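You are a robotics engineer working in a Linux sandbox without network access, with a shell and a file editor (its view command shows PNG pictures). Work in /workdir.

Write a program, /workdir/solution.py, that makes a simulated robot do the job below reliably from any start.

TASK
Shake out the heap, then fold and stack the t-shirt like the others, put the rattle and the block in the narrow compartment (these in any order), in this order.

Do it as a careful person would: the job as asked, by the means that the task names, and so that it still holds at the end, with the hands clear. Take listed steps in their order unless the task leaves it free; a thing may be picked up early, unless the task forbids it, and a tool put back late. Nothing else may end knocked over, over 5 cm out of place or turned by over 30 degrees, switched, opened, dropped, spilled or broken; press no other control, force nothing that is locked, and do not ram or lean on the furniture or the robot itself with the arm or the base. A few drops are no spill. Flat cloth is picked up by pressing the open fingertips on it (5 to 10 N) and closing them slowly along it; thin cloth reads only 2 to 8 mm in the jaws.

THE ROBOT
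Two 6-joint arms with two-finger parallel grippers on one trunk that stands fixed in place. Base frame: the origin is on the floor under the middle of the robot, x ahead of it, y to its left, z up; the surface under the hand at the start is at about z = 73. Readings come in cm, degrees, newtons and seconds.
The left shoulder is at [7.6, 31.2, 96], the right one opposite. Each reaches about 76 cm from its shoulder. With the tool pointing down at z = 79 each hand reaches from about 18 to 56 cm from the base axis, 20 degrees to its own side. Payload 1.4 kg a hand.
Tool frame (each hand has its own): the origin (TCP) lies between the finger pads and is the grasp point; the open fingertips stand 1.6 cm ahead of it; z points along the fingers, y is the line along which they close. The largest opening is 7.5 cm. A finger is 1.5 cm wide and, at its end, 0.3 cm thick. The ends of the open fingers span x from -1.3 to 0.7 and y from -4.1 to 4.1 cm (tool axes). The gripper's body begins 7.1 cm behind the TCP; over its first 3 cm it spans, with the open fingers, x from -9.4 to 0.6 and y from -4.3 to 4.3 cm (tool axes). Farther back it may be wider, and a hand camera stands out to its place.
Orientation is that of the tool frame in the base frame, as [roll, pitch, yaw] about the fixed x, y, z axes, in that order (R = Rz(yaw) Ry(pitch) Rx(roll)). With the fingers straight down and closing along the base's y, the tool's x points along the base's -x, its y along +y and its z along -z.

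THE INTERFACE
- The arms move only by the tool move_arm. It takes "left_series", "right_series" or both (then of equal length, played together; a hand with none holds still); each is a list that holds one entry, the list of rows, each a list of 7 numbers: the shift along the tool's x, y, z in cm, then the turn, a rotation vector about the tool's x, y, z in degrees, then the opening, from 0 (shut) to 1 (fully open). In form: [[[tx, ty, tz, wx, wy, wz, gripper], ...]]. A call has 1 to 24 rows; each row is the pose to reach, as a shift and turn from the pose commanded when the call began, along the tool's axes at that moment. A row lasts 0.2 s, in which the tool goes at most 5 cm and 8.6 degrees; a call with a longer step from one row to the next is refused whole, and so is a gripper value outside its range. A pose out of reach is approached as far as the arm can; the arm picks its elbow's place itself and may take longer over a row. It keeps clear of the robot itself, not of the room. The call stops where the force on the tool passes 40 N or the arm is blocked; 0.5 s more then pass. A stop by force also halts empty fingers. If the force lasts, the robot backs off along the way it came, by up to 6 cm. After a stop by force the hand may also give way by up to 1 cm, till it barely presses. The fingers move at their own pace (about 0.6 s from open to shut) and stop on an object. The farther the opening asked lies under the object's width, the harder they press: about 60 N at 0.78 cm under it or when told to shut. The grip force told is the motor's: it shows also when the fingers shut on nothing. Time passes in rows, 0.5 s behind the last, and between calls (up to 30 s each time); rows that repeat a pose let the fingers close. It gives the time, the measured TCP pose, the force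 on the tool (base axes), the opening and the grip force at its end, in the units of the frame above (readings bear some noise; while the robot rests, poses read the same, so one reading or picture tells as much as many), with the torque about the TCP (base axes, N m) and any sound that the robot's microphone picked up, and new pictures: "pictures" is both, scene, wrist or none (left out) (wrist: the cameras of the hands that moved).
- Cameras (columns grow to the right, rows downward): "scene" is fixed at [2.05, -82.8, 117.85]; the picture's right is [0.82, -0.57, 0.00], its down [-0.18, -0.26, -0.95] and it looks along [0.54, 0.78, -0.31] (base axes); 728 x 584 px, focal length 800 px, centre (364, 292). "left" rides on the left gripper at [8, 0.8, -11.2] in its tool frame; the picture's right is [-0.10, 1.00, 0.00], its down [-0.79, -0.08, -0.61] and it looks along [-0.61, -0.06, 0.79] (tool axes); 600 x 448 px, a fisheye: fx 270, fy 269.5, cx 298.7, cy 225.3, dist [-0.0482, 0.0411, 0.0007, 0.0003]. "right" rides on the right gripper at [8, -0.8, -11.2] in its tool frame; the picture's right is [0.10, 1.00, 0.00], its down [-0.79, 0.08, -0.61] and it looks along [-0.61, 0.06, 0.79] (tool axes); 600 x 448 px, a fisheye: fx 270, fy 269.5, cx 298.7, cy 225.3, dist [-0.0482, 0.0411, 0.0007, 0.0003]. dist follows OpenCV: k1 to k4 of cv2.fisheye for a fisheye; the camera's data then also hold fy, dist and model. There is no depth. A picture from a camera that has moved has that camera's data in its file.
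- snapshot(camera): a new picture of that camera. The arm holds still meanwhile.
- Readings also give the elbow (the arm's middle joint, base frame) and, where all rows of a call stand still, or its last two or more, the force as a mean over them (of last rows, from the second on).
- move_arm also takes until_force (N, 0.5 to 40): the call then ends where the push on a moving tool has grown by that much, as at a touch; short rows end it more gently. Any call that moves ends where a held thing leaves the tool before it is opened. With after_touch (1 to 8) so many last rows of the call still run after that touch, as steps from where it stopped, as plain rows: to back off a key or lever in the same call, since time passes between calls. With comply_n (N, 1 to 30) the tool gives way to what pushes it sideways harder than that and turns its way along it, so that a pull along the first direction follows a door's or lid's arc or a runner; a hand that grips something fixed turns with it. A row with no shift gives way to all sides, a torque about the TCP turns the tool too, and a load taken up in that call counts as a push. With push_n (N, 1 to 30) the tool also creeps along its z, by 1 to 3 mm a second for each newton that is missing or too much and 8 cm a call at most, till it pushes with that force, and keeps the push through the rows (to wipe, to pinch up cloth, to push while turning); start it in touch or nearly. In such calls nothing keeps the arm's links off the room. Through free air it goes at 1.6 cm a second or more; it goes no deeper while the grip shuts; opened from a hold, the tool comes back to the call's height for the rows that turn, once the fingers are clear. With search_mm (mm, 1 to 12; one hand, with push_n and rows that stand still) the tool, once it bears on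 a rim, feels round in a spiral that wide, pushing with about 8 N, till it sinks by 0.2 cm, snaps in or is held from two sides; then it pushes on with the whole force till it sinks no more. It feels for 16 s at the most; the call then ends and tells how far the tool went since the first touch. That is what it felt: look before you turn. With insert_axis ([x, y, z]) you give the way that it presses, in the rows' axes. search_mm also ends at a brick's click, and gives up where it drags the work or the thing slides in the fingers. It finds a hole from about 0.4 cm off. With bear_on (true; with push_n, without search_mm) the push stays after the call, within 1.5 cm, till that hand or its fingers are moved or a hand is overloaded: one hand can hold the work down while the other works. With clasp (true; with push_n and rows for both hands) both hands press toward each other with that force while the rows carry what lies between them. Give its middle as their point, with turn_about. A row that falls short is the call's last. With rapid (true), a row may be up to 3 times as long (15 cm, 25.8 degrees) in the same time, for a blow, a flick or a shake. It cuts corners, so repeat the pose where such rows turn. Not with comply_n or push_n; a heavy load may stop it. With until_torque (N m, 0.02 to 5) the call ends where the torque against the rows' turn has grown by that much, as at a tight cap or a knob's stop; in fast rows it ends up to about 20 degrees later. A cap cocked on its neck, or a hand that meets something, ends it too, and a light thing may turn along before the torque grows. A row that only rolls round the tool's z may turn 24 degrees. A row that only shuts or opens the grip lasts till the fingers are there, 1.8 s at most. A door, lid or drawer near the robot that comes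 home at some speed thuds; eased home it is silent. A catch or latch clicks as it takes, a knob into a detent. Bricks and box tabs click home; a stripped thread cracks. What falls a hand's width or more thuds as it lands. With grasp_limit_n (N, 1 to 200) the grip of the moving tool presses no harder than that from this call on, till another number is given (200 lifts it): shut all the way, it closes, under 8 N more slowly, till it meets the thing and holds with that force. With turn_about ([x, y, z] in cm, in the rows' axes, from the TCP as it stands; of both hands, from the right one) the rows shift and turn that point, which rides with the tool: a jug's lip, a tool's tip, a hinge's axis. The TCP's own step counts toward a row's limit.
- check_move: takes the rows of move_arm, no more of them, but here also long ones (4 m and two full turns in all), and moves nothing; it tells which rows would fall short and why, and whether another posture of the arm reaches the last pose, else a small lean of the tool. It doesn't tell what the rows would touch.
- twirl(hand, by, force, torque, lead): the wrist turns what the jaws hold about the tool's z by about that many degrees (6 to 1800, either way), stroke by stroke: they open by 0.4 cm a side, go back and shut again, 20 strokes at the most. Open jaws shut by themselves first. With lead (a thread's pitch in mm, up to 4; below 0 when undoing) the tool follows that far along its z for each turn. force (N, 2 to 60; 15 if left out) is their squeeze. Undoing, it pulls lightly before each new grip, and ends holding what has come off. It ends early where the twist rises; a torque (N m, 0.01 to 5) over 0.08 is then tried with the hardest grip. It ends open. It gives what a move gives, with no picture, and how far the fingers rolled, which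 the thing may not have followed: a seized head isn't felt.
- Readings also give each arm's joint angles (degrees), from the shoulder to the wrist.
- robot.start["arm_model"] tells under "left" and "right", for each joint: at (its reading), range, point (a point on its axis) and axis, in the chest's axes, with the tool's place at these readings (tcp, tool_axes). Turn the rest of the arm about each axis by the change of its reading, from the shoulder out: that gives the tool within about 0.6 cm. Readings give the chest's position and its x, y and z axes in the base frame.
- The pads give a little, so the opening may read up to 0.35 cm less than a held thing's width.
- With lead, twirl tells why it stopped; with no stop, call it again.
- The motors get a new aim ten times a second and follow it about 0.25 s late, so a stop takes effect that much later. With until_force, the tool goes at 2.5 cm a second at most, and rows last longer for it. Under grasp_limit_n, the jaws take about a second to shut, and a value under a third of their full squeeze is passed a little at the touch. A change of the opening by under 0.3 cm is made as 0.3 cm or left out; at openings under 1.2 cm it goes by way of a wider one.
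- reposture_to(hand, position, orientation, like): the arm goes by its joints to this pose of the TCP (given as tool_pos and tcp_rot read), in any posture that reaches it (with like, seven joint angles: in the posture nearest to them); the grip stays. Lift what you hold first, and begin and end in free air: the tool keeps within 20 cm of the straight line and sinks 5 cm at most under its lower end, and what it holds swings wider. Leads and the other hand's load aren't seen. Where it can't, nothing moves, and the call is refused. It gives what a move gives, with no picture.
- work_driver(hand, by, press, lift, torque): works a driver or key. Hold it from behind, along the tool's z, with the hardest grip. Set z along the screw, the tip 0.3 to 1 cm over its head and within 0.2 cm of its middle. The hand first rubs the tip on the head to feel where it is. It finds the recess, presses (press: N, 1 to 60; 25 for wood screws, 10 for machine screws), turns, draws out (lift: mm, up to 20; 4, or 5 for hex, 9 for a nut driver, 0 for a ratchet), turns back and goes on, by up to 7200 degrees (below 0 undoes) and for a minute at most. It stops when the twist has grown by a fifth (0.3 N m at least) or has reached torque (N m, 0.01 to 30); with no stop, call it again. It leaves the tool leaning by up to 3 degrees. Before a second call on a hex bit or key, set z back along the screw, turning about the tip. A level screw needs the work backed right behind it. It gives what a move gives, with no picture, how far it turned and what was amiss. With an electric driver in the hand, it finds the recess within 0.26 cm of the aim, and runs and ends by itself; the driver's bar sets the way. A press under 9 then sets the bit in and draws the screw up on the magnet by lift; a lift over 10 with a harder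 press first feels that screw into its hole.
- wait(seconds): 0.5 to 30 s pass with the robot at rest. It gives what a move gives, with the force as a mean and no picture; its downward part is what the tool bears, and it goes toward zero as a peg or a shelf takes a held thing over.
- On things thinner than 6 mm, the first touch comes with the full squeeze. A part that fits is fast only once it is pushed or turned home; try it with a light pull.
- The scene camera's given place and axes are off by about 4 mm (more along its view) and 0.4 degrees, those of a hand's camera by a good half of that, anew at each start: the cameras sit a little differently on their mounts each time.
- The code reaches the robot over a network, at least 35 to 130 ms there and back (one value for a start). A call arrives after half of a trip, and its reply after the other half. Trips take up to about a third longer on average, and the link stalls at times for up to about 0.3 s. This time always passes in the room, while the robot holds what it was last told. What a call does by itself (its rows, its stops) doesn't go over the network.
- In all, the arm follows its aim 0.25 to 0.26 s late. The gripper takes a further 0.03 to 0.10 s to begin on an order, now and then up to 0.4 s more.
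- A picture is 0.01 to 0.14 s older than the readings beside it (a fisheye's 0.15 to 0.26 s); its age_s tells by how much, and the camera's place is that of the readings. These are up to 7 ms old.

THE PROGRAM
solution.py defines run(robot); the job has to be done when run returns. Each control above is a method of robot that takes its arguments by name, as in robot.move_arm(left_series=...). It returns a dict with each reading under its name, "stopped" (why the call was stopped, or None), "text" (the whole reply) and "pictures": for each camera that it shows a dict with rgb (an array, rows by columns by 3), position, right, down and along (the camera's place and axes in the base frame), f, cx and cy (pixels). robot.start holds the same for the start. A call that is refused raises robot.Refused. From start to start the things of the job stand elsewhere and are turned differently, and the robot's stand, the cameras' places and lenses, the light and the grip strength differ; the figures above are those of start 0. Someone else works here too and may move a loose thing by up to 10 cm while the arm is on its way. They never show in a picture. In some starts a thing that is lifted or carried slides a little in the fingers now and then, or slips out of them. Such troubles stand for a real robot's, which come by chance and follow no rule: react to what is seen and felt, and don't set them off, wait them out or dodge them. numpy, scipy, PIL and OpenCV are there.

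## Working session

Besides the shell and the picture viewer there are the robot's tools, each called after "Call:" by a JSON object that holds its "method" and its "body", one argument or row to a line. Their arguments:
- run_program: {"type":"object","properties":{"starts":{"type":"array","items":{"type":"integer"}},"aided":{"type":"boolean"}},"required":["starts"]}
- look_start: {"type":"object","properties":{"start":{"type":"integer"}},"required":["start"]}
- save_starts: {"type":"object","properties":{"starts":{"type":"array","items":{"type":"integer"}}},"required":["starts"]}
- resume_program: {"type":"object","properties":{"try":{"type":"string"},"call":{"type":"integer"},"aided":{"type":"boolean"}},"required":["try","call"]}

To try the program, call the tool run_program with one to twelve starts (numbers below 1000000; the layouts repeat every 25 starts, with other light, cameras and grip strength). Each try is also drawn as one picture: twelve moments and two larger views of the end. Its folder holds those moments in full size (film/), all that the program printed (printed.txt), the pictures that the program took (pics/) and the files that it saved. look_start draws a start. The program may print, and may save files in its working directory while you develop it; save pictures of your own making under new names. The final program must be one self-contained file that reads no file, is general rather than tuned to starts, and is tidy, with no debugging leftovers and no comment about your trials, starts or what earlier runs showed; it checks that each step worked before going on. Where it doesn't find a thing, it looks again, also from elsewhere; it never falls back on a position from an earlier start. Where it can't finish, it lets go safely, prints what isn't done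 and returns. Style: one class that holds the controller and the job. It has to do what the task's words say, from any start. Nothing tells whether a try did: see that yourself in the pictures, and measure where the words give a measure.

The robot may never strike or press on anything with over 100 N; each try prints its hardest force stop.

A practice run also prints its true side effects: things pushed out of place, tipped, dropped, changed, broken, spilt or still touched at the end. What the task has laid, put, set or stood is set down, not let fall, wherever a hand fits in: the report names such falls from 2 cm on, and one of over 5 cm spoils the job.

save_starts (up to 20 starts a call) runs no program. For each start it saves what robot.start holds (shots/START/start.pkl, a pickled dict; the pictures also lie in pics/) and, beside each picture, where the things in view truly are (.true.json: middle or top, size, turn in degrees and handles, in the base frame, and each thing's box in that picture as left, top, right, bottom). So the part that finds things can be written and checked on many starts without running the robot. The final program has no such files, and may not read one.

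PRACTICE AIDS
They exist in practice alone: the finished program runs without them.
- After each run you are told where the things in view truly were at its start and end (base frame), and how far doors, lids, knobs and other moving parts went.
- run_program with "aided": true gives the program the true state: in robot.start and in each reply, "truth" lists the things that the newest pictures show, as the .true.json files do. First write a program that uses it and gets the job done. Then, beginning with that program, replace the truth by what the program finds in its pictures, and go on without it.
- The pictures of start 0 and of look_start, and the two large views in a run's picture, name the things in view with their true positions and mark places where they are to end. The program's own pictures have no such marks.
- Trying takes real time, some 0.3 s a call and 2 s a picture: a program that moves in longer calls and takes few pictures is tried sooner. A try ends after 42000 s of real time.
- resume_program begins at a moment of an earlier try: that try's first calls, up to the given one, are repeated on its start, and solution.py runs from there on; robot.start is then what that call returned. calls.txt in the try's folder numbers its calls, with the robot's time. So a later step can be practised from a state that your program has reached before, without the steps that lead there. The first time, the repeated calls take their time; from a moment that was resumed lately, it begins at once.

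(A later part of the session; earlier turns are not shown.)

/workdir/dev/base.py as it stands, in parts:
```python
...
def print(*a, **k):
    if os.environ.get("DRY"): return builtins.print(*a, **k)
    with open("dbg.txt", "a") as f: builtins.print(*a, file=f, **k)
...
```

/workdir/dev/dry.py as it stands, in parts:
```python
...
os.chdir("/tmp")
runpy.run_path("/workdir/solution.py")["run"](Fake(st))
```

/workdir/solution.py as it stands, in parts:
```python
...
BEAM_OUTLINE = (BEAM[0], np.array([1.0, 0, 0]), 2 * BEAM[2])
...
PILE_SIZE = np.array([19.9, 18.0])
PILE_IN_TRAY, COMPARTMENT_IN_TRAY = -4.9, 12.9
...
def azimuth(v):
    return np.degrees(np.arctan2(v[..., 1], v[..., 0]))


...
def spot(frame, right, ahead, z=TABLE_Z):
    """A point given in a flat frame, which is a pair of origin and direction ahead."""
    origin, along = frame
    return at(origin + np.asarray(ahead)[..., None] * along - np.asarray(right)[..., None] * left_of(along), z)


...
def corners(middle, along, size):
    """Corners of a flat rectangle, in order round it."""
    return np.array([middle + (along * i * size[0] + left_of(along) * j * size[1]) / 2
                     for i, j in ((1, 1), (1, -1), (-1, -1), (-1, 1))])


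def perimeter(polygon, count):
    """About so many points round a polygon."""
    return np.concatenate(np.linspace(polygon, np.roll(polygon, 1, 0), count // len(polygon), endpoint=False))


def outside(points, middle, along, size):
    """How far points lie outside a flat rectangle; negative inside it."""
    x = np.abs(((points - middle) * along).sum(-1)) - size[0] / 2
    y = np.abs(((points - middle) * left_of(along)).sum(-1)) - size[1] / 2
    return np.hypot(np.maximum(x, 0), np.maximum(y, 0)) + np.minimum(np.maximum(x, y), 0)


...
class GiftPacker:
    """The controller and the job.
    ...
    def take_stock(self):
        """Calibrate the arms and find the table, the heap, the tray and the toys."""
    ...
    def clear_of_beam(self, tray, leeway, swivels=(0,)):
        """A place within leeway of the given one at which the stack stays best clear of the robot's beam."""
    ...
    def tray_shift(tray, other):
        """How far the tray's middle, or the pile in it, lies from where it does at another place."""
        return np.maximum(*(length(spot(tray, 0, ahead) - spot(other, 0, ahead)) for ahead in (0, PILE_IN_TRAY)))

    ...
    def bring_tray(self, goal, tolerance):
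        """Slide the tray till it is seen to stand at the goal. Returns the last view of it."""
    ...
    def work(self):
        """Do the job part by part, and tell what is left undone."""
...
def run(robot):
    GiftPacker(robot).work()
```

```bash
cd /workdir; ls dev/*.md dev/*.txt *.md *.txt 2>/dev/null; sed -n 1,135p solution.py; awk 'NR>150' runs/036_start421/calls.txt | cut -c1-150 | head -90
```

```text
"""Shake out, fold and stack a baby t-shirt, then put a rattle and a block in the tray.

Lengths are in cm and angles in degrees, in the base frame. A hand's pose is the
point between its fingertips together with the rotation matrix of its tool frame.
"""
from contextlib import suppress
from types import SimpleNamespace

import cv2
import numpy as np
from scipy.optimize import least_squares
from scipy.spatial.transform import Rotation

HANDS = ("left", "right")
SIDE = {"left": 1, "right": -1}
OTHER = {"left": "right", "right": "left"}
UP = np.array([0, 0, 1.0])
FAR = 999 * UP
DOWN = np.diag([-1.0, 1.0, -1.0])

# The robot. Points on a hand are given in tool axes, from its fingertips.
ROOT = {hand: np.array([6.0, 30.0 * SIDE[hand], 96.0]) for hand in HANDS}
JOINT_LOW = np.array([-145.0, -85, 5, -85, -84, -115])
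JOINT_HIGH = np.array([145.0, 115, 170, 85, 84, 115])
FRICTION = np.array([0.12, 0.29, 0.16, 0.23, 0.2, 0.17])
TCP = np.array([0.3, 0, -1.6])
WRIST = np.array([-4.1, 0, -18.23])
FINGER_BALLS = np.array([[-2, 2.8, -5], [-2, -2.8, -5]])
HAND_BALLS = np.array([*FINGER_BALLS, [-8.1, 2.5, -8.9], [-8.1, -2.5, -8.9], [-4.1, 3.2, -10.6], [-4.1, -3.2, -10.6],
                       [-4.1, 0, -14.1], [-4.1, 0, -18.6], [8.8, 0, -13.4]])
CAMERA_BALL = len(HAND_BALLS) - 1
BALL_RADII = np.array([1.8, 1.8, 1.3, 1.3, 2.2, 2.2, 3.2, 3.5, 1.5, 3.7, 4.5, 5, 5, 5, 5])
BEAM = (np.array([4.0, 0, 83]), np.eye(3), np.array([12.0, 44, 3]))
BEAM_OUTLINE = (BEAM[0], np.array([1.0, 0, 0]), 2 * BEAM[2])
JAWS = 7.5
NO_ROOM = 450

# The things. Flat sizes are (depth away from the robot, width).
TABLE_Z, RIM_Z, PILE_Z = 73.0, 75.6, 77.4
TABLE_SIZE = np.array([52.0, 120.0])
TRAY_SIZE = np.array([34.5, 25.0])
PILE_SIZE = np.array([19.9, 18.0])
PILE_IN_TRAY, COMPARTMENT_IN_TRAY = -4.9, 12.9
MIDDLE_Z = {"rattle": 74.6, "block": 74.9, "heap": 75.0, "pile": PILE_Z}
TOYS = {"rattle": SimpleNamespace(size=np.array([11.4, 3.8, 3.3]), opening=0.55, grip_z=73.4, width=1.2, place=3.9),
        "block": SimpleNamespace(size=np.array([3.8, 3.8, 3.8]), opening=0.9, grip_z=74.0, width=3.8, place=-6.4)}
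HALF_SHIRT = np.array([(4.8, 0), (14.6, 0), (14.6, 8), (14.6, 16), (20, 22.8), (23, 29), (13, 35), (4.8, 38.5)])
SHIRT = np.vstack([HALF_SHIRT, HALF_SHIRT[::-1] * [-1, 1]])
COLLAR_OUTLINE = np.array([(0, 0.2), (2, 0.4), (3.5, 0.9), (4.5, 1.4), (5.5, 1.0), (7, 0.1)])
STROKES = [SimpleNamespace(start=(-2.8, 10), end=(-5, 39), z=74.05, opens=[(-6, 34.5), (-11, 31)]),
           SimpleNamespace(start=(-2, 15), end=(21, 33.5), z=74.38, opens=[(11, 31), (17, 27)]),
           SimpleNamespace(start=(2, 21.5), end=(6.5, 38), z=74.05, opens=[(6, 34.5)]),
           SimpleNamespace(start=(0, 17), end=(-21, 33.5), z=74.38, opens=[(-16, 26)])]

# The plan view on which pictures are measured.
CELLS_PER_CM = 4
GRID = np.stack(np.meshgrid(np.arange(-40, 120, 1 / CELLS_PER_CM), np.arange(-120, 100, 1 / CELLS_PER_CM),
                            [0], indexing="ij"), -1)[:, :, 0].astype(np.float32)


def unit(v):
    return v / (np.linalg.norm(v, axis=-1, keepdims=True) + 1e-12)


def length(v):
    """Horizontal length."""
    return np.hypot(v[..., 0], v[..., 1])


def azimuth(v):
    return np.degrees(np.arctan2(v[..., 1], v[..., 0]))


def toward(angle):
    """Horizontal unit vector with this azimuth."""
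    angle = np.radians(angle)
    return np.stack([np.cos(angle), np.sin(angle), 0 * angle], -1)


def left_of(v):
    return np.cross(UP, v)


def at(point, z):
    """The same point at another height."""
    return point * np.array([1, 1, 0]) + z * UP


def nearer(point, middle, radius):
    """The point, drawn level toward a middle till it lies within a radius of it."""
    return point - unit(at(point - middle, 0)) * max(0, length(point - middle) - radius)


def wrap(angle, period=360):
    """An angle brought between plus and minus half a period."""
    return (angle + period / 2) % period - period / 2


def turn(axes, *angles):
    """Rotation matrices for turns about fixed axes, one after the other."""
    angles = np.stack(np.broadcast_arrays(*angles), -1)
    turns = Rotation.from_euler(axes, angles.reshape(-1, len(axes)), degrees=True)
    return turns.as_matrix().reshape(*angles.shape[:-1], 3, 3)


def about(vector):
    return Rotation.from_rotvec(vector, degrees=True).as_matrix()


def rotation_vector(matrix):
    return Rotation.from_matrix(matrix).as_rotvec(degrees=True)


def tool(yaw, lean, spin=0):
    """Fingers down, spun about themselves, then leaning toward the azimuth yaw."""
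    return turn("zyz", spin, -np.asarray(lean), yaw) @ DOWN


def combinations(*choices):
    """All combinations of the choices, as one array for each of them."""
    return [axis.ravel() for axis in np.meshgrid(*choices, indexing="ij")]


def spot(frame, right, ahead, z=TABLE_Z):
    """A point given in a flat frame, which is a pair of origin and direction ahead."""
    origin, along = frame
    return at(origin + np.asarray(ahead)[..., None] * along - np.asarray(right)[..., None] * left_of(along), z)


def within(frame, points):
    """How far points lie to the right and ahead in a flat frame."""
    origin, along = frame
    return (origin - points) @ left_of(along), (points - origin) @ along


151 312.1 s move_arm
152 313.1 s move_arm
153 314.7 s move_arm
154 315.5 s move_arm
155 316.4 s move_arm
156 317.4 s move_arm
157 318.6 s move_arm
158 319.4 s move_arm
159 321.8 s move_arm
160 322.6 s move_arm
161 328.5 s move_arm
162 329.3 s move_arm
163 330.1 s move_arm
164 335.6 s move_arm
165 336.4 s move_arm
166 338.1 s move_arm
167 339.2 s move_arm
168 340.9 s move_arm
169 341.7 s move_arm
170 342.5 s move_arm
171 343.6 s move_arm
172 346.7 s move_arm
173 347.5 s move_arm
174 348.8 s move_arm
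175 349.6 s move_arm
176 351.3 s move_arm
177 352.8 s move_arm
178 354.2 s move_arm
179 356.9 s move_arm
180 357.7 s move_arm
181 358.5 s move_arm
182 359.8 s move_arm
183 360.6 s move_arm
184 361.4 s move_arm
185 362.2 s move_arm
186 363.6 s move_arm
187 365.3 s move_arm
188 368.7 s move_arm
189 369.5 s move_arm
190 370.8 s move_arm
191 371.6 s move_arm
192 373.2 s move_arm
193 374.7 s move_arm
194 376.2 s move_arm
195 378.3 s move_arm
196 379.5 s move_arm
197 380.3 s move_arm
198 381.5 s move_arm
199 382.3 s move_arm
200 383.2 s move_arm
201 384.0 s move_arm
202 384.8 s move_arm
203 385.8 s move_arm
204 387.4 s move_arm
205 391.2 s move_arm
206 392.0 s move_arm
207 397.4 s move_arm
208 398.2 s move_arm
209 399.5 s move_arm
210 400.3 s move_arm
211 401.9 s move_arm
212 402.9 s move_arm
213 404.3 s move_arm
214 405.2 s move_arm
215 406.0 s move_arm
216 406.8 s move_arm
217 407.9 s move_arm
218 411.1 s move_arm
219 411.9 s move_arm
220 417.5 s move_arm
221 418.3 s move_arm
222 419.6 s move_arm
223 420.4 s move_arm
224 422.0 s move_arm
225 423.0 s move_arm
226 424.4 s move_arm
227 430.1 s move_arm
228 432.1 s move_arm
229 433.3 s move_arm
230 434.1 s move_arm
231 435.3 s move_arm
232 436.1 s move_arm
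233 436.9 s move_arm
234 437.7 s move_arm
235 438.5 s move_arm
236 439.5 s move_arm
237 441.2 s move_arm
238 446.8 s move_arm
239 448.0 s move_arm
240 448.8 s move_arm
```

```bash
cd /workdir; sed -n 135,430p solution.py; ls runs/036_start421/pics | grep png | tail -32 | tr '\n' ' '
```

```text
def ring(middle, radius):
    """Eight points on a level circle."""
    return middle + radius * toward(np.arange(0, 360, 45))


def corners(middle, along, size):
    """Corners of a flat rectangle, in order round it."""
    return np.array([middle + (along * i * size[0] + left_of(along) * j * size[1]) / 2
                     for i, j in ((1, 1), (1, -1), (-1, -1), (-1, 1))])


def perimeter(polygon, count):
    """About so many points round a polygon."""
    return np.concatenate(np.linspace(polygon, np.roll(polygon, 1, 0), count // len(polygon), endpoint=False))


def outside(points, middle, along, size):
    """How far points lie outside a flat rectangle; negative inside it."""
    x = np.abs(((points - middle) * along).sum(-1)) - size[0] / 2
    y = np.abs(((points - middle) * left_of(along)).sum(-1)) - size[1] / 2
    return np.hypot(np.maximum(x, 0), np.maximum(y, 0)) + np.minimum(np.maximum(x, y), 0)


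def farthest(points, direction, band=0.5):
    """The middle of a shape's outermost end in a direction."""
    direction = unit(direction)
    reach = points @ direction
    middle = points[reach > reach.max() - band].mean(0)
    return middle + direction * (reach.max() - middle @ direction)


def strain(margins):
    """A cost that grows fast as any of the margins, in cm, runs out."""
    return np.exp(-np.array(margins) / 2).sum(0)


def hover(tips, rots):
    """Where a hand waits before a grip, with the thing in its camera's view."""
    return tips - 6 * rots[..., 2] + 4 * UP


def forward(q):
    """Pose of an ideal arm's hand, from the arm's root."""
    q2, q3, q4 = np.radians(np.cumsum(q[1:4]) - [0, 90, 180])
    out = 2 + 26.4 * np.sin(q2) + 24.5 * np.cos(q3) + 6 * np.sin(q3) - 7.4 * np.sin(q4)
    up = 26.4 * np.cos(q2) - 24.5 * np.sin(q3) + 6 * np.cos(q3) - 7.4 * np.cos(q4)
    rot = turn("yz", np.degrees(q4), q[0]) @ turn("zx", q[5], q[4]) @ DOWN
    return toward(q[0]) * out + UP * up - rot @ WRIST, rot


def inverse(tips, rots):
    """Joint angles of an ideal arm for a stack of poses, and whether the arm is long enough."""
    wrist = tips + rots @ WRIST
    yaw = np.arctan2(wrist[:, 1], wrist[:, 0])
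    c, s, m = np.cos(yaw)[:, None], np.sin(yaw)[:, None], rots @ DOWN
    out, side, up = c * m[:, 0] + s * m[:, 1], c * m[:, 1] - s * m[:, 0], m[:, 2]
    pitch = np.arctan2(out[:, 2], up[:, 2])
    roll, spin = np.arcsin(np.clip(-side[:, 2], -1, 1)), np.arctan2(side[:, 0], side[:, 1])
    r, z = length(wrist) - 2 + 7.4 * np.sin(pitch), wrist[:, 2] + 7.4 * np.cos(pitch)
    upper, lower = 26.4, np.hypot(24.5, 6)
    stretch = (r * r + z * z - upper ** 2 - lower ** 2) / (2 * upper * lower)
    bend = np.arccos(np.clip(stretch, -1, 1))
    q2 = np.arctan2(r, z) - np.arctan2(lower * np.sin(bend), upper + lower * np.cos(bend))
    q3 = bend + np.arctan2(6, 24.5)
    q = np.degrees(np.stack([yaw, q2, q3, wrap(pitch - q2 - q3 + np.pi, 2 * np.pi), roll, spin], 1))
    return q, (np.abs(stretch) < 0.945) & (length(wrist) > 11)


def sag(q):
    """How far the joints give under the arm's weight, which their readings don't show."""
    q = np.radians(q.T)
    return np.array([0 * q[0], 0.7 * np.sin(q[1]), 0 * q[2], np.sin(q[1] + q[2] + q[3]),
                     -0.6 * np.sin(q[4]), 0 * q[5]]).T


def arm_balls(tips, rots, q):
    """Middles of the balls that cover a hand and its forearm, from the arm's root."""
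    out, q2 = toward(q[:, 0]), np.radians(q[:, 1:2])
    pitch = np.radians(q[:, 1:4].sum(1, keepdims=True) - 180)
    wrist = tips + rots @ WRIST
    joint = wrist + 7.4 * (np.sin(pitch) * out + np.cos(pitch) * UP)
    motor = wrist + 5.3 * (np.cos(pitch) * out - np.sin(pitch) * UP)
    elbow = (2 + 26.4 * np.sin(q2)) * out + 26.4 * np.cos(q2) * UP
    hand = np.atleast_2d(tips)[:, None] + HAND_BALLS @ rots.transpose(0, 2, 1)
    arm = np.stack([motor, joint, (2 * joint + elbow) / 3, (joint + 2 * elbow) / 3, elbow, 0.6 * elbow], 1)
    return np.concatenate([hand, arm], 1)


def arms_gap(balls, others):
    """The least gap between two arms' balls."""
    squares = ((balls ** 2).sum(-1)[..., None] + (others ** 2).sum(-1)[..., None, :]
               - 2 * balls @ np.swapaxes(others, -1, -2))
    return (np.sqrt(np.abs(squares)) - BALL_RADII[:, None] - BALL_RADII).min((-2, -1))


def lens(picture, angle):
    """Distance from a picture's centre, in focal lengths, at which a ray at this angle (rad) lands."""
    if "dist" not in picture:
        return np.tan(np.minimum(angle, 1.4))
    return angle * np.polyval([*picture["dist"][::-1], 1], angle * angle)


def to_pixels(picture, rays):
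    """Where rays, given in a camera's axes, land in its picture."""
    off = length(rays) + 1e-9
    scale = picture["f"] * lens(picture, np.arctan2(off, rays[..., 2])) / off
    return (rays[..., :2] * scale[..., None] + [picture["cx"], picture["cy"]]).astype(np.float32)


def to_rays(picture, pixels):
    """The rays, in a camera's axes, that land on these pixels."""
    off = (pixels - np.array([picture["cx"], picture["cy"]])) / picture["f"]
    angles = np.linspace(0, 1.4, 200)
    angle = np.interp(length(off), lens(picture, angles), angles)[..., None]
    return np.concatenate([unit(off) * np.sin(angle), np.cos(angle)], -1)


def commonest(values, low, high):
    """The value between low and high around which most values lie."""
    counts, edges = np.histogram(values, 60, (low, high))
    return edges[np.convolve(counts, np.hanning(9), "same").argmax():][:2].mean()


def morph(mask, operation, radius):
    disc = cv2.getStructuringElement(cv2.MORPH_ELLIPSE, (2 * radius + 1,) * 2)
    return cv2.morphologyEx(mask.astype(np.uint8), operation, disc) > 0


def outlines(mask):
    """The outlines of a mask's patches, the largest first."""
    found = cv2.findContours(mask.astype(np.uint8), cv2.RETR_EXTERNAL, cv2.CHAIN_APPROX_NONE)[0]
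    return [outline[:, 0] for outline in sorted(found, key=cv2.contourArea, reverse=True)]


def filled(shape, patches):
    return cv2.drawContours(np.zeros(shape, np.uint8), patches, -1, 1, -1) > 0


def grown(seeds, mask):
    """The patches of a mask that hold a seed."""
    labels = cv2.connectedComponents(mask.astype(np.uint8))[1]
    return mask & np.isin(labels, labels[seeds & mask])


def centroid(outline):
    """Middle and area of a flat outline."""
    moments = cv2.moments(outline[:, :2].astype(np.float32))
    area = moments["m00"] + 1e-9
    return np.array([moments["m10"] / area, moments["m01"] / area, outline[0, 2]]), area


def fit_rectangle(evidence, size, around, angles):
    """Middle and direction of the rectangle, near a point, across whose edges evidence falls off most."""
    steps = np.arange(-0.85 * max(size), 0.85 * max(size), 1 / CELLS_PER_CM)
    near = np.hypot(steps, steps[:, None]) < 0.3 * max(size)
    fits = []
    for angle in angles:
        along, across = toward(angle), toward(angle + 90)
        first = (around + steps[0] * (along + across) - GRID[0, 0]) * CELLS_PER_CM
        turned = cv2.warpAffine(evidence.astype(np.float32), np.c_[across, along, first][1::-1],
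                                (len(steps),) * 2, flags=cv2.INTER_LINEAR | cv2.WARP_INVERSE_MAP)
        inner, exact, outer = (cv2.boxFilter(turned, -1, [int(side * CELLS_PER_CM) | 1 for side in size[::-1] + more],
                                             normalize=False, borderType=cv2.BORDER_CONSTANT) for more in (-6, 0, 6))
        score = cv2.GaussianBlur(2.05 * exact - inner - outer, (0, 0), 2) * near
        i, j = np.unravel_index(score.argmax(), score.shape)
        fits.append((score[i, j], at(around, 0) + steps[i] * along + steps[j] * across, along))
    return max(fits, key=lambda fit: fit[0])[1:]


class GiftPacker:
    """The controller and the job.

    A step that finds it has failed raises RuntimeError. Measuring a shape that isn't there raises
    ValueError or IndexError, which count as failures of the step in the same way.
    """

    def __init__(self, robot):
        self.robot = robot
        self.troubles = RuntimeError, ValueError, IndexError, robot.Refused
        self.reading = robot.start
        self.aim = {hand: self.read_pose(hand) for hand in HANDS}
        self.aim_in_doubt = False
        self.opening = {hand: min(1.0, self.width(hand) / JAWS) for hand in HANDS}
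        self.joint_error = {hand: np.zeros(6) for hand in HANDS}
        self.root = dict(ROOT)
        self.mount = {hand: self.camera_mount(hand) for hand in HANDS}
        self.glare = dict.fromkeys(HANDS, 0.0)
        self.table = None
        self.tray = None
        self.home = None
        self.heap = None
        self.toys = {}
        self.stacked = False
        self.deviations = turn("zxy", *combinations(range(-90, 91, 15), range(-45, 46, 15), range(-98, 43, 7)))

    # ---- The arms ----

    def read_pose(self, hand):
        """A hand's pose as the motors tell it."""
        rot = turn("xyz", *self.reading[hand + "_tcp_rot"])
        return self.reading[hand + "_tool_pos"] - rot @ TCP, rot

    def width(self, hand):
        return self.reading[hand + "_grip_width"]

    def joints(self, hand, measured=False):
        """The joint readings for a hand's commanded pose, or for its measured one."""
        tip, rot = self.read_pose(hand) if measured else self.aim[hand]
        return inverse(tip - ROOT[hand], rot[None])[0][0]

    def pose(self, hand, q=None):
        """Where a hand truly is at these joint readings (by default, the commanded ones)."""
        q = self.joints(hand) if q is None else q
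        tip, rot = forward(q + self.joint_error[hand] + sag(q))
        return tip + self.root[hand], rot

    def measured(self, hand):
        """Where a hand's fingertips truly are."""
        return self.pose(hand, self.joints(hand, measured=True))[0]

    def room(self, hand, tips, rots):
        """For a stack of true poses: joint readings, the arm's balls, and their clearance."""
        true_q, reached = inverse(tips - self.root[hand], rots)
        q = true_q - self.joint_error[hand] - sag(true_q)
        balls = self.root[hand] + arm_balls(tips - self.root[hand], rots, true_q)
        gap = balls[..., 2] - TABLE_Z - 0.5
        from_shoulder = np.linalg.norm(balls[:, CAMERA_BALL] - ROOT[hand], axis=1) - 11
        gap[:, CAMERA_BALL] = np.minimum(gap[:, CAMERA_BALL], from_shoulder)
        boxes = [(*BEAM, 3.8)]
        if self.table is not None:
            gap = np.minimum(gap, self.from_wall(balls) - 1.0)
        if self.tray is not None:
            axes = turn("z", azimuth(self.tray[1]))
            boxes += [(spot(self.tray, 0, 0), axes, [*TRAY_SIZE / 2, 3.5], 0.7),
                      (spot(self.tray, 0, PILE_IN_TRAY), axes, [*PILE_SIZE / 2, 4.5 + 3.5 * self.stacked], 0.7)]
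        boxes += [(middle, turn("z", azimuth(along)), TOYS[name].size / 2, 0.7)
                  for name, (middle, along) in self.toys.items()]
        for middle, axes, half, margin in boxes:
            beyond = np.maximum(np.abs((balls - middle) @ axes) - half, 0)
            gap = np.minimum(gap, np.linalg.norm(beyond, axis=2) - margin)
        reached &= np.all((q >= JOINT_LOW) & (q <= JOINT_HIGH), 1)
        return q, balls, np.where(reached, (gap - BALL_RADII)[:, len(FINGER_BALLS):].min(1), -99.0)

    def from_wall(self, points):
        """How far points lie in front of the wall behind the table."""
        return (self.table[0] - points) @ self.table[1] + TABLE_SIZE[0] / 2

    def balls(self, hand):
        """The balls that cover an arm as it stands."""
        tip, rot = self.pose(hand)
        return self.room(hand, tip, rot[None])[1][0]

    def postures(self, hand, poses, others):
        """Joint readings and balls along poses, whose rotations may bend to stay in reach and clear."""
        last, total, trail = self.joints(hand)[None], np.zeros(1), []
        for (tip, rot), other in zip(poses, others):
            heading = turn("z", azimuth(tip - ROOT[hand]))
            rots = heading @ self.deviations @ (heading.T @ rot)
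            q, balls, gap = self.room(hand, tip, rots)
            if gap.max() < -1.5:
                raise RuntimeError(f"the {hand} arm has no room at {np.round(tip)}")
            off = 3 - np.einsum("nij,ij->n", rots, rot)
            cost = off + 100 * np.minimum(gap, 0) ** 2 + np.minimum(arms_gap(balls, other) - 4, 0) ** 2 * 5
            if len(trail) == len(poses) - 1:
                cost += 20 * off + 20 * (off > 1e-6)
            best = np.argsort(cost)[:200]
            moves = total + 4 * (np.radians(q[best, None] - last) ** 2).sum(2)
            trail.append((q[best], balls[best], moves.argmin(1)))
            last, total = q[best], moves.min(1) + cost[best]
        choice, chosen = total.argmin(), []
        for q, balls, before in reversed(trail):
            chosen.insert(0, (q[choice], balls[choice]))
            choice = before[choice]
        return [np.array(column) for column in zip(*chosen)]

    def send(self, rows, **options):
        """Command each hand's list of poses, as they are read. Returns whether all were reached."""
        count = len(next(iter(rows.values())))
        for first in range(0, count, 24):
            series = {}
            for hand, poses in rows.items():
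                tip0, rot0 = self.aim[hand]
                series[hand + "_series"] = [[
                    np.r_[rot0.T @ (tip + rot @ TCP - tip0) - TCP, rotation_vector(rot0.T @ rot),
                          self.opening[hand]].tolist() for tip, rot in poses[first:first + 24]]]
            self.reading = self.robot.move_arm(**series, **options)
            short = {key.split()[0]: str(note) for key, note in self.reading.items() if "out of reach" in key}
            cut = self.reading["stopped"] or any("short by 0.0 cm" not in note for note in short.values())
            for hand, poses in rows.items():
                (tip, rot), read = poses[first:first + 24][-1], self.read_pose(hand)
                kept = read[1] if hand in short else rot
                self.aim[hand] = read if cut else (tip + (rot - kept) @ TCP, kept)
            self.aim_in_doubt |= bool(cut or short)
            if self.reading["stopped"]:
                self.aim = {hand: self.read_pose(hand) for hand in HANDS}
010_right.png 012_right.png 015_left.png 018_left.png 038_right.png 053_left.png 069_right.png 072_left.png 084_left.png 095_left.png 106_left.png 117_right.png 130_right.png 132_left.png 146_right.png 149_right.png 151_left.png 160_left.png 162_left.png 181_right.png 191_right.png 194_right.png 197_right.png 208_left.png 225_right.png 243_right.png 245_right.png 257_left.png 259_right.png 280_right.png 282_right.png 293_right.png 
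```

```bash
cd /workdir; sed -n 430,728p solution.py
```

```text
                self.aim = {hand: self.read_pose(hand) for hand in HANDS}
                raise RuntimeError(f"a move was stopped: {self.reading['stopped']}")
            if cut:
                return False
        return True

    def drive(self, courses, step, swivel=8.0):
        """Go through joint readings, ahead of the joints' friction, by at most step cm and swivel degrees a row."""
        courses = {hand: np.vstack([self.joints(hand), q]) for hand, q in courses.items()}
        marks = np.arange(len(next(iter(courses.values()))))
        for q in courses.values():
            q[1:-1] += FRICTION * np.tanh(q[2:] - q[1:-1])

        def poses(hand, times):
            between = np.array([np.interp(times, marks, joint) for joint in courses[hand].T]).T
            heights = np.interp(times, marks, [forward(q)[0][2] for q in courses[hand]])
            return [(ROOT[hand] + at(tip, z), rot) for (tip, rot), z in zip(map(forward, between), heights)]

        times, need = np.linspace(0, marks[-1], 6 * marks[-1] + 1), 1e-6
        for hand in courses:
            tips, rots = map(np.array, zip(*poses(hand, times)))
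            swivels = rotation_vector(rots[1:] @ rots[:-1].transpose(0, 2, 1))
            need = np.maximum(need, np.linalg.norm([np.diff(tips, axis=0) / step, swivels / swivel], axis=2).max(0))
        rows = np.r_[0, np.cumsum(need)]
        times = np.interp(np.linspace(0, rows[-1], int(np.ceil(rows[-1])) + 1)[1:], rows, times)
        if not self.send({hand: poses(hand, times) for hand in courses}):
            if swivel < 3:
                raise RuntimeError("an arm could not follow its way")
            nearest = sum(np.abs(q - self.joints(hand)).sum(1) for hand, q in courses.items()).argmin()
            self.drive({hand: q[min(nearest + 1, marks[-1]):] for hand, q in courses.items()}, step * 0.6, swivel * 0.6)

    def trace(self, stations, step=4.5):
        """Move in straight lines through stations, each a dict of the hands' true poses."""
        last = {hand: self.pose(hand) for hand in stations[0]}
        dense = {hand: [] for hand in last}
        for station in stations:
            changes = {hand: (tip - last[hand][0], rotation_vector(rot @ last[hand][1].T))
                       for hand, (tip, rot) in station.items()}
            count = 1 + int(max(np.linalg.norm([shift / 7, swivel / 25], axis=1).max()
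                                for shift, swivel in changes.values()))
            for hand, (shift, swivel) in changes.items():
                dense[hand] += [(self.within_reach(hand, last[hand][0] + shift * t), about(swivel * t) @ last[hand][1])
                                for t in np.arange(1, count + 1) / count]
            last = station
        order = sorted(dense, key=lambda hand: -max(length(tip - ROOT[hand]) for tip, _ in dense[hand]))
        others = [self.balls(OTHER[order[0]]) + FAR * (len(order) - 1)] * len(dense[order[0]])
        courses = {}
        for hand in order + order[:len(order) - 1]:
            courses[hand], others = self.postures(hand, dense[hand], others)
        self.drive(courses, step)

    def within_reach(self, hand, tip, margin=2):
        """The nearest point that the hand gets to, with a margin to the wall."""
        if self.table is not None:
            tip = tip - self.table[1] * max(0, margin - self.from_wall(tip))
        return nearer(tip, self.root[hand], np.interp(tip[2], [74, 90, 105, 115], [72.5, 76, 76, 73.5]))

    def ground(self, point, radius=0):
        """Height of the table, or of the pile if that lies within a radius of the point."""
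        if self.tray is None or outside(point, *self.pile(), PILE_SIZE) > radius:
            return TABLE_Z
        return PILE_Z + 3 * self.stacked

    def pile(self):
        """The flat frame of the pile in the tray."""
        return spot(self.tray, 0, PILE_IN_TRAY), self.tray[1]

    def route(self, ends, lead, height):
        """Close stations between joint readings, over what lies between. With a lead, that side's hand goes first."""
        count = 3 * (1 + int((1 + abs(lead)) * max(np.abs(b - a).max() for a, b in ends.values()) / 18))
        stations = [{} for _ in range(count)]
        for hand, (a, b) in ends.items():
            start, end = self.pose(hand, a)[0], self.pose(hand, b)[0]
            clear = min(height, min(start[2], end[2]) + length(end - start))
            times = (1 + abs(lead)) * np.arange(1, count + 1) / count + min(0, lead * SIDE[hand])
            for station, t in zip(stations, np.clip(times, 0, 1)):
                tip, rot = self.pose(hand, a + (b - a) * t)
                if 0 < t < 1:
                    tip = self.within_reach(hand, at(tip, max(tip[2], clear, self.ground(tip, 12) + 5)), 8)
                station[hand] = tip, rot
        return stations

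    def apart(self, station):
        """The gap between the arms at a station; a hand that it doesn't name stays where it is."""
        poses = {hand: station.get(hand) or self.pose(hand) for hand in HANDS}
        return arms_gap(*(self.room(hand, tip, rot[None])[1][0] for hand, (tip, rot) in poses.items()))

    def travel(self, goals, height=91):
        """Go to poses in free air, joint by joint, with the timing that keeps the arms apart."""
        ends = {hand: (self.joints(hand), self.postures(hand, [goal], [self.balls(hand) + FAR])[0][0])
                for hand, goal in goals.items()}
        routes = []
        for lead in (0, 0.5, -0.5, 1, -1) if len(goals) == 2 else (0,):
            stations = self.route(ends, lead, height)
            routes.append((min(map(self.apart, stations)), stations[2::3]))
            if routes[-1][0] > min(8, self.apart({}), self.apart(stations[-1])) - 0.5:
                break
        self.trace(max(routes, key=lambda route: route[0])[1])
        if self.aim_in_doubt and any([self.regain(hand) for hand in goals]):
            self.trace([goals])

    def regain(self, hand):
        """If a free hand isn't where it was sent, as may happen after a cut move, count on from where it is."""
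        (tip, rot), read = self.aim[hand], self.read_pose(hand)
        astray = np.linalg.norm(read[0] - tip) > 1 or np.linalg.norm(rotation_vector(read[1] @ rot.T)) > 2
        if astray:
            self.aim[hand] = read
        return astray

    def ease(self, hand):
        """Back an arm away from whatever it has come too close to."""
        for _ in range(4):
            q = self.joints(hand) + np.stack(combinations(*[(0, -5, 5)] * 4, [0], [0]), 1)
            tips, rots = map(np.array, zip(*(self.pose(hand, joints) for joints in q)))
            _, balls, gap = self.room(hand, tips, rots)
            score = (np.minimum(arms_gap(balls, self.balls(OTHER[hand])), 7) + np.minimum(gap, 0.5)
                     + np.minimum(tips[:, 2] - tips[0, 2], 0) - 0.05 * np.linalg.norm(tips - tips[0], axis=1))
            if score.argmax() == 0:
                break
            self.drive({hand: q[[score.argmax()]]}, 2.5)

    def reach(self, goals):
        """Travel to goals, with a hand that has none out of the way."""
        idle = [hand for hand in HANDS
                if hand not in goals and np.linalg.norm(self.pose(hand)[0] - self.rest(hand)[0]) > 5]
        if goals or idle:
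            self.travel({**goals, **{hand: self.rest(hand) for hand in idle}})

    @staticmethod
    def rest(hand):
        """The pose in which a hand waits out of the way."""
        return ROOT[hand] + 22 * toward(25 * SIDE[hand]) + 7 * UP, tool(25 * SIDE[hand], 20)

    def shift(self, hands, *offsets, step=4.0):
        """Move hands through offsets from where they are, as far as possible without turning them."""
        poses = {hand: self.pose(hand) for hand in hands}
        self.trace([{hand: (tip + offset, rot) for hand, (tip, rot) in poses.items()} for offset in offsets], step)

    def jaws(self, hands, opening):
        """Open or shut the jaws where the hands stand."""
        self.opening.update({hand: opening for hand in hands})
        self.send({hand: [self.aim[hand]] for hand in hands})

    def settle(self, tips):
        """Make up for the soft joints, so that the fingertips rest where they should."""
        self.trace([{hand: (self.pose(hand)[0] + np.clip(tip - self.measured(hand), -1.2, 1.2), self.pose(hand)[1])
                     for hand, tip in tips.items()}])

    def crowding(self, hand, points, rots):
        """For each rotation, a cost that rises with a twisted wrist and with lack of room at the points."""
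        rooms = [self.room(hand, point, rots) for point in points]
        return 0.1 * np.abs(rooms[0][0][:, 5]) - 100 * np.minimum(np.min([gap for _, _, gap in rooms], 0), 0)

    def choose(self, options):
        """Given each hand's (points, rotations, costs), the best rotations with the arms apart, and their cost."""
        costs, rots, balls = [], [], []
        for hand, (points, candidates, cost) in options.items():
            cost = cost + self.crowding(hand, points, candidates)
            best = np.argsort(cost)[np.unique(np.geomspace(1, max(1, np.sum(cost < 400)), 200).astype(int)) - 1]
            costs.append(cost[best])
            rots.append(candidates[best])
            balls.append([self.room(hand, point[best] if point.ndim > 1 else point, candidates[best])[1]
                          for point in points])
        total = costs[0]
        if len(options) == 2:
            gap = np.min([arms_gap(mine[:, None], other) for mine, other in zip(*balls)], 0)
            total = costs[0][:, None] + costs[1] + 20 * np.maximum(4.5 - gap, 0) ** 2
        chosen = np.unravel_index(total.argmin(), total.shape)
        return {hand: candidates[i] for hand, candidates, i in zip(options, rots, chosen)}, total.min()

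    def bent(self, hand, points, rot, hinge):
        """Options for a hand that holds cloth: near a rotation, turning about the hinge rather than twisting it."""
        heading = turn("z", azimuth(points[0] - ROOT[hand]))
        turns = heading @ self.deviations @ heading.T
        twist = np.degrees(np.arccos(np.clip(turns @ hinge @ hinge, -1, 1)))
        return points, turns @ rot, twist ** 2 / 50 + 0.3 * np.linalg.norm(rotation_vector(turns), axis=1)

    @staticmethod
    def level(point, closing, slack, lean, outward=0 * UP):
        """Options for jaws that close level, about along the azimuth closing, with their middle outward of a point."""
        side, off, leans = combinations((90, -90), range(-slack, slack + 1, 5), range(-30, 51, 4))
        rots = tool(closing + side + off, leans)
        tips = point + rots[:, :, 1] * (rots[:, :, 1] @ outward)[:, None]
        cost = 0.5 * np.abs(leans - lean) + 10 * np.maximum(leans - 42, 0) + 60 * (off / max(slack, 1)) ** 2
        return [tips, tips + 7.3 * UP], rots, cost

    # ---- Seeing ----

    def camera_mount(self, hand):
        """The place and axes of a hand's camera, in tool axes."""
        picture, (tip, rot) = self.reading["pictures"][hand], self.read_pose(hand)
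        return (picture["position"] - tip) @ rot, np.array([picture[key] for key in ("right", "down", "along")]) @ rot

    def camera(self, view):
        """The true place and axes of the camera that took a view."""
        (eye, axes), (tip, rot) = self.mount[view.hand], self.pose(view.hand, view.joints)
        return tip + rot @ eye, axes @ rot.T

    def on_plane(self, view, pixels, z):
        """The points at height z that pixels of a view show."""
        eye, axes = self.camera(view)
        rays = to_rays(view.picture, pixels) @ axes
        return eye + rays * (z - eye[2]) / np.minimum(rays[..., 2:], -1e-3)

    def from_above(self, view, z, *masks):
        """Masks of a picture on the plan view, for things at height z."""
        eye, axes = self.camera(view)
        pixels = to_pixels(view.picture, (GRID + np.float32(z * UP - eye)) @ np.float32(axes.T))
        return [cv2.remap(mask.astype(np.float32), pixels, None, cv2.INTER_LINEAR) > 0.5 for mask in masks]

    def unhidden(self, view, pixels):
        """The part of a picture in which neither the hand nor the robot's beam is in the way."""
        free = np.ones(pixels.shape[:2], np.uint8)
        eye, axes = self.mount[view.hand]
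        free[length(pixels - [view.picture["cx"], view.picture["cy"]]) > 290] = 0
        free[296:, 100:500] = 0
        for side in (1, -1):
            finger = np.array([[x, side * (self.width(view.hand) / 2 + y), z]
                               for xs, ys, z in (((-1.2, 1.2), (-0.3, 0.7), 0.3), ((-9.3, 1.1), (-0.3, 3), -8.7))
                               for x in xs for y in ys])
            cv2.fillConvexPoly(free, cv2.convexHull(np.int32(to_pixels(view.picture, (finger - eye) @ axes.T))), 0)
        for z in (80, 83, 86):
            if z < self.camera(view)[0][2]:
                free[outside(self.on_plane(view, pixels, z), *BEAM_OUTLINE) < 1] = 0
        return free > 0

    def interpret(self, hand, picture):
        """Sort a picture's pixels by their colour against that of the table, which is grey."""
        view = SimpleNamespace(hand=hand, picture=picture, joints=self.joints(hand, measured=True))
        pixels = np.dstack(np.indices(picture["rgb"].shape[:2])[::-1])
        ground = self.on_plane(view, pixels, TABLE_Z)
        view.seen = self.unhidden(view, pixels)
        zone = view.seen & (length(ground) < 72 if self.table is None else outside(ground, *self.table, TABLE_SIZE) < 0)
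        zone = zone if zone.sum() > 500 else view.seen
        logs = np.log(cv2.GaussianBlur(picture["rgb"].astype(np.float32), (0, 0), 1.0) + 6)
        light, red, blue = logs[..., 1], logs[..., 0] - logs[..., 1], logs[..., 2] - logs[..., 1]
        green = -0.62 * red - 0.38 * blue
        clipped = logs > np.log(250)
        lit = zone & (light > np.percentile(light[zone], 95) - 0.9) & ~clipped.all(2)
        grey = lit & (np.abs(green - commonest(green[lit & (red - blue < 0.3)], -0.12, 0.075)) < 0.02)
        grey = grey & (red - blue < np.percentile((red - blue)[grey], 15) + 0.06) if grey.any() else zone
        view.glare = max(0, abs(np.exp(np.median(light[grey])) - 127) - 63) + 300 * clipped.all(2)[zone].mean()
        light, red, blue, green = (channel - np.median(channel[grey]) for channel in (light, red, blue, green))
        bright = view.seen & (light > -1.6)
        view.table = view.seen & (np.abs(red) < 0.06) & (np.abs(blue) < 0.06) & (np.abs(light + 0.15) < 0.5)
        view.warm = red - blue > 0.035
        cool = (red < -0.02) & (blue < 0.1)
        likely = cool & (green > 0.07) | clipped[..., 1] & (red < -0.035)
        paled = green > np.interp(light - np.percentile(light[zone], 99), [-0.16, -0.04], [0.07, 0.015])
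        view.cloth = grown(likely & ~clipped[..., 0], bright & (likely | cool & paled & ~clipped[..., 0]))
        view.blue = bright & (blue - red > 0.45) & (blue > 0.1)
        view.red = bright & (red > 0.3) & (red + blue > 0.05)
        view.reddish = bright & (red > 0.11)
        view.wood = bright & (red > 0.08) & (blue < -0.17) & ~view.red
        view.pink = bright & (red > 0.11) & (red + blue > 0.03) & (light > -0.6)
        return view

    def look(self, hands):
        """Fresh views from resting hands; the best of a few where they are badly exposed."""
        views = {hand: [] for hand in hands}
        for _ in range(3):
            self.send({hand: [self.aim[hand]] for hand in hands}, pictures="wrist")
            for hand in hands:
                views[hand].append(self.interpret(hand, self.reading["pictures"][hand]))
                self.glare[hand] += 0.3 * (views[hand][-1].glare - self.glare[hand])
            best = [min(views[hand], key=lambda view: view.glare) for hand in hands]
            if all(view.glare < 20 for view in best):
                break
        return best

    def viewpoint(self, hand, points):
        """The cost and pose of a hand's steepest and closest free view of a polygon."""
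        points = perimeter(points, 32)
        picture, (eye, axes) = self.robot.start["pictures"][hand], self.mount[hand]
        middle = (points.max(0) + points.min(0)) / 2
        heading = azimuth(middle - ROOT[hand])
        back, height, roll, spin = combinations(range(-16, 57, 8), range(20, 57, 4),
                                                range(-24, 25, 12), range(-120, 121, 15))
        eyes = middle - back[:, None] * toward(heading) + height[:, None] * UP
        slant = np.degrees(np.arctan2(back, height))
        rots = turn("z", heading) @ turn("xzy", roll, spin, -slant) @ DOWN @ turn("y", 16)
        tips = eyes - rots @ eye
        q, _, gap = self.room(hand, tips, rots)
        blocked = (gap < 1) | (self.from_wall(tips) < 4) | (tips[:, 2] < 88) | (q[:, 2] < 42)
        x, y = (to_pixels(picture, (points - eyes[:, None]) @ rots @ axes.T) - [picture["cx"], picture["cy"]]).T
        spare = np.min([y + 220, 285 - np.hypot(x, y), np.clip(1.7 * np.abs(x) - 85, -47, 70) - y], (0, 1))
        cost = (np.maximum(20 - spare, 0) + 30 * np.abs(back) / height + 0.3 * height
                + 0.1 * np.abs(roll) + 0.04 * np.abs(spin) + 1e3 * blocked)
        return cost.min(), (tips[cost.argmin()], rots[cost.argmin()])

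    def view_of(self, points, hands=HANDS):
        """Look at a polygon with the hand that sees it best."""
        options = {hand: self.viewpoint(hand, points) for hand in hands}
        hand = min(hands, key=lambda hand: options[hand][0] + 0.7 * self.glare[hand])
        self.opening[hand] = 0.0
        self.reach({hand: options[hand][1]})
        return self.look([hand])[0]

    def survey(self, sweep=0):
```

```bash
cd /workdir; cp solution.py dev/final_035.py; python - <<'E'
s=open('/workdir/dev/final_035.py').read()
s=s.replace('''    GiftPacker(robot).work()''','''    g = GiftPacker(robot)
    g.take_stock()
    for leeway, turns in ((3.3, 21), (4.7, 27), (7, 27), (10, 27), (14, 27)):
        goal = g.clear_of_beam(g.home, leeway, range(-turns, turns + 1, 3))
        stack = perimeter(corners(spot(goal, 0, PILE_IN_TRAY), goal[1], PILE_SIZE), 80)
        print(leeway, round(float(g.tray_shift(goal, g.home)), 1), round(azimuth(goal[1]) - azimuth(g.home[1])), round(outside(stack, *BEAM_OUTLINE).min(), 1))
    g.bring_tray(goal, 1.3)''')
open('/workdir/solution.py','w').write(s)
E
tail -12 solution.py
```

```text
                print(f"Not done: {what} ({trouble}).")
                self.let_go()


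def run(robot):
    g = GiftPacker(robot)
    g.take_stock()
    for leeway, turns in ((3.3, 21), (4.7, 27), (7, 27), (10, 27), (14, 27)):
        goal = g.clear_of_beam(g.home, leeway, range(-turns, turns + 1, 3))
        stack = perimeter(corners(spot(goal, 0, PILE_IN_TRAY), goal[1], PILE_SIZE), 80)
        print(leeway, round(float(g.tray_shift(goal, g.home)), 1), round(azimuth(goal[1]) - azimuth(g.home[1])), round(outside(stack, *BEAM_OUTLINE).min(), 1))
    g.bring_tray(goal, 1.3)
```

Call:
{"method": "run_program", "body": {
  "starts": [6,9],
  "aided": true
}}

```text
start 6: the program ran to its end; ended at 49 s after 25 calls; force stops 0; side effects: gift tray was pushed out of place; picture: runs/037_start6/film.png
truly, at the start (base frame, cm): green baby t-shirt middle [41.0, -31.5, 75.3], its own corners (two of the hem, then the upper outer ends) [[33.8, -25.9, 73.2], [33.7, -35.0, 74.5], [37.7, -41.3, 74.1], [46.6, -22.3, 73.1]], the middle of its top edge [45.2, -41.9, 74.5], 24% lying open; rattle middle [58.0, 2.8, 74.6], turned -12.0 degrees; narrow compartment top [24.0, -61.8, 73.6], turned -144.0 degrees; block middle [43.2, -11.3, 74.9], turned -13.0 degrees; folded baby t-shirt middle [13.3, -47.6, 76.6], turned -143.0 degrees; folded baby t-shirt middle [13.9, -47.7, 74.6], turned -145.0 degrees; wooden gift tray middle [16.5, -51.3, 74.3], turned -144.0 degrees
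truly, at the end (base frame, cm): green baby t-shirt middle [41.0, -31.5, 75.3], its own corners (two of the hem, then the upper outer ends) [[33.8, -25.9, 73.2], [33.7, -35.0, 74.5], [37.7, -41.3, 74.1], [46.6, -22.3, 73.1]], the middle of its top edge [45.2, -41.9, 74.5], 24% lying open; rattle middle [58.0, 2.8, 74.6], turned -12.0 degrees; narrow compartment top [22.6, -70.5, 73.6], turned -156.0 degrees; block middle [43.2, -11.3, 74.9], turned -13.0 degrees; folded baby t-shirt middle [15.2, -54.4, 76.6], turned -155.0 degrees
3.3 3.3 -3 -3.6
4.7 4.7 -6 -2.3
7 7.0 -15 -0.5
10 8.6 0 -0.0
14 8.0 -15 0.4

start 9: the program ran to its end; ended at 49 s after 27 calls; force stops 0; side effects: gift tray was pushed out of place; picture: runs/037_start9/film.png
truly, at the start (base frame, cm): green baby t-shirt middle [49.6, -5.7, 75.3], its own corners (two of the hem, then the upper outer ends) [[43.4, 1.0, 73.2], [41.9, -8.0, 74.5], [44.8, -14.9, 74.1], [56.6, 2.4, 73.1]], the middle of its top edge [52.1, -16.7, 74.5], 24% lying open; rattle middle [67.6, 14.9, 74.6], turned -97.0 degrees; narrow compartment top [30.0, -47.1, 73.6], turned -138.0 degrees; block middle [51.2, 21.8, 74.9], turned 148.0 degrees; folded baby t-shirt middle [18.0, -34.1, 76.6], turned -137.0 degrees; folded baby t-shirt middle [18.7, -34.1, 74.6], turned -140.0 degrees; wooden gift tray middle [21.5, -37.5, 74.3], turned -138.0 degrees
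truly, at the end (base frame, cm): green baby t-shirt middle [49.6, -5.7, 75.3], its own corners (two of the hem, then the upper outer ends) [[43.4, 1.0, 73.2], [41.9, -8.0, 74.5], [44.8, -14.9, 74.1], [56.6, 2.4, 73.1]], the middle of its top edge [52.1, -16.7, 74.5], 24% lying open; rattle middle [67.6, 14.9, 74.6], turned -97.0 degrees; narrow compartment top [41.6, -44.3, 73.6], turned -138.0 degrees; block middle [51.2, 21.8, 74.9], turned 148.0 degrees; folded baby t-shirt middle [29.5, -31.3, 76.6], turned -137.0 degrees; folded baby t-shirt middle [30.2, -31.4, 74.6], turned -140.0 degrees; wooden gift tray middle [33.0, -34.7, 74.3], turned -138.0 degrees
truly, parts that move: light switch rocker turns from -7 (shut) to 7 (open) degrees: -7 at the start, -7 to -7 on the way, -7 at the end
3.3 3.3 -21 -5.9
4.7 4.6 -27 -3.8
7 7.0 -24 -2.2
10 9.4 -27 -0.2
14 12.0 0 1.1
```

```bash
cd /workdir; cp dev/final_035.py solution.py; md5sum solution.py
```

```text
fbc3e84031be1265f0b950ed2a4fd5a0  solution.py
```

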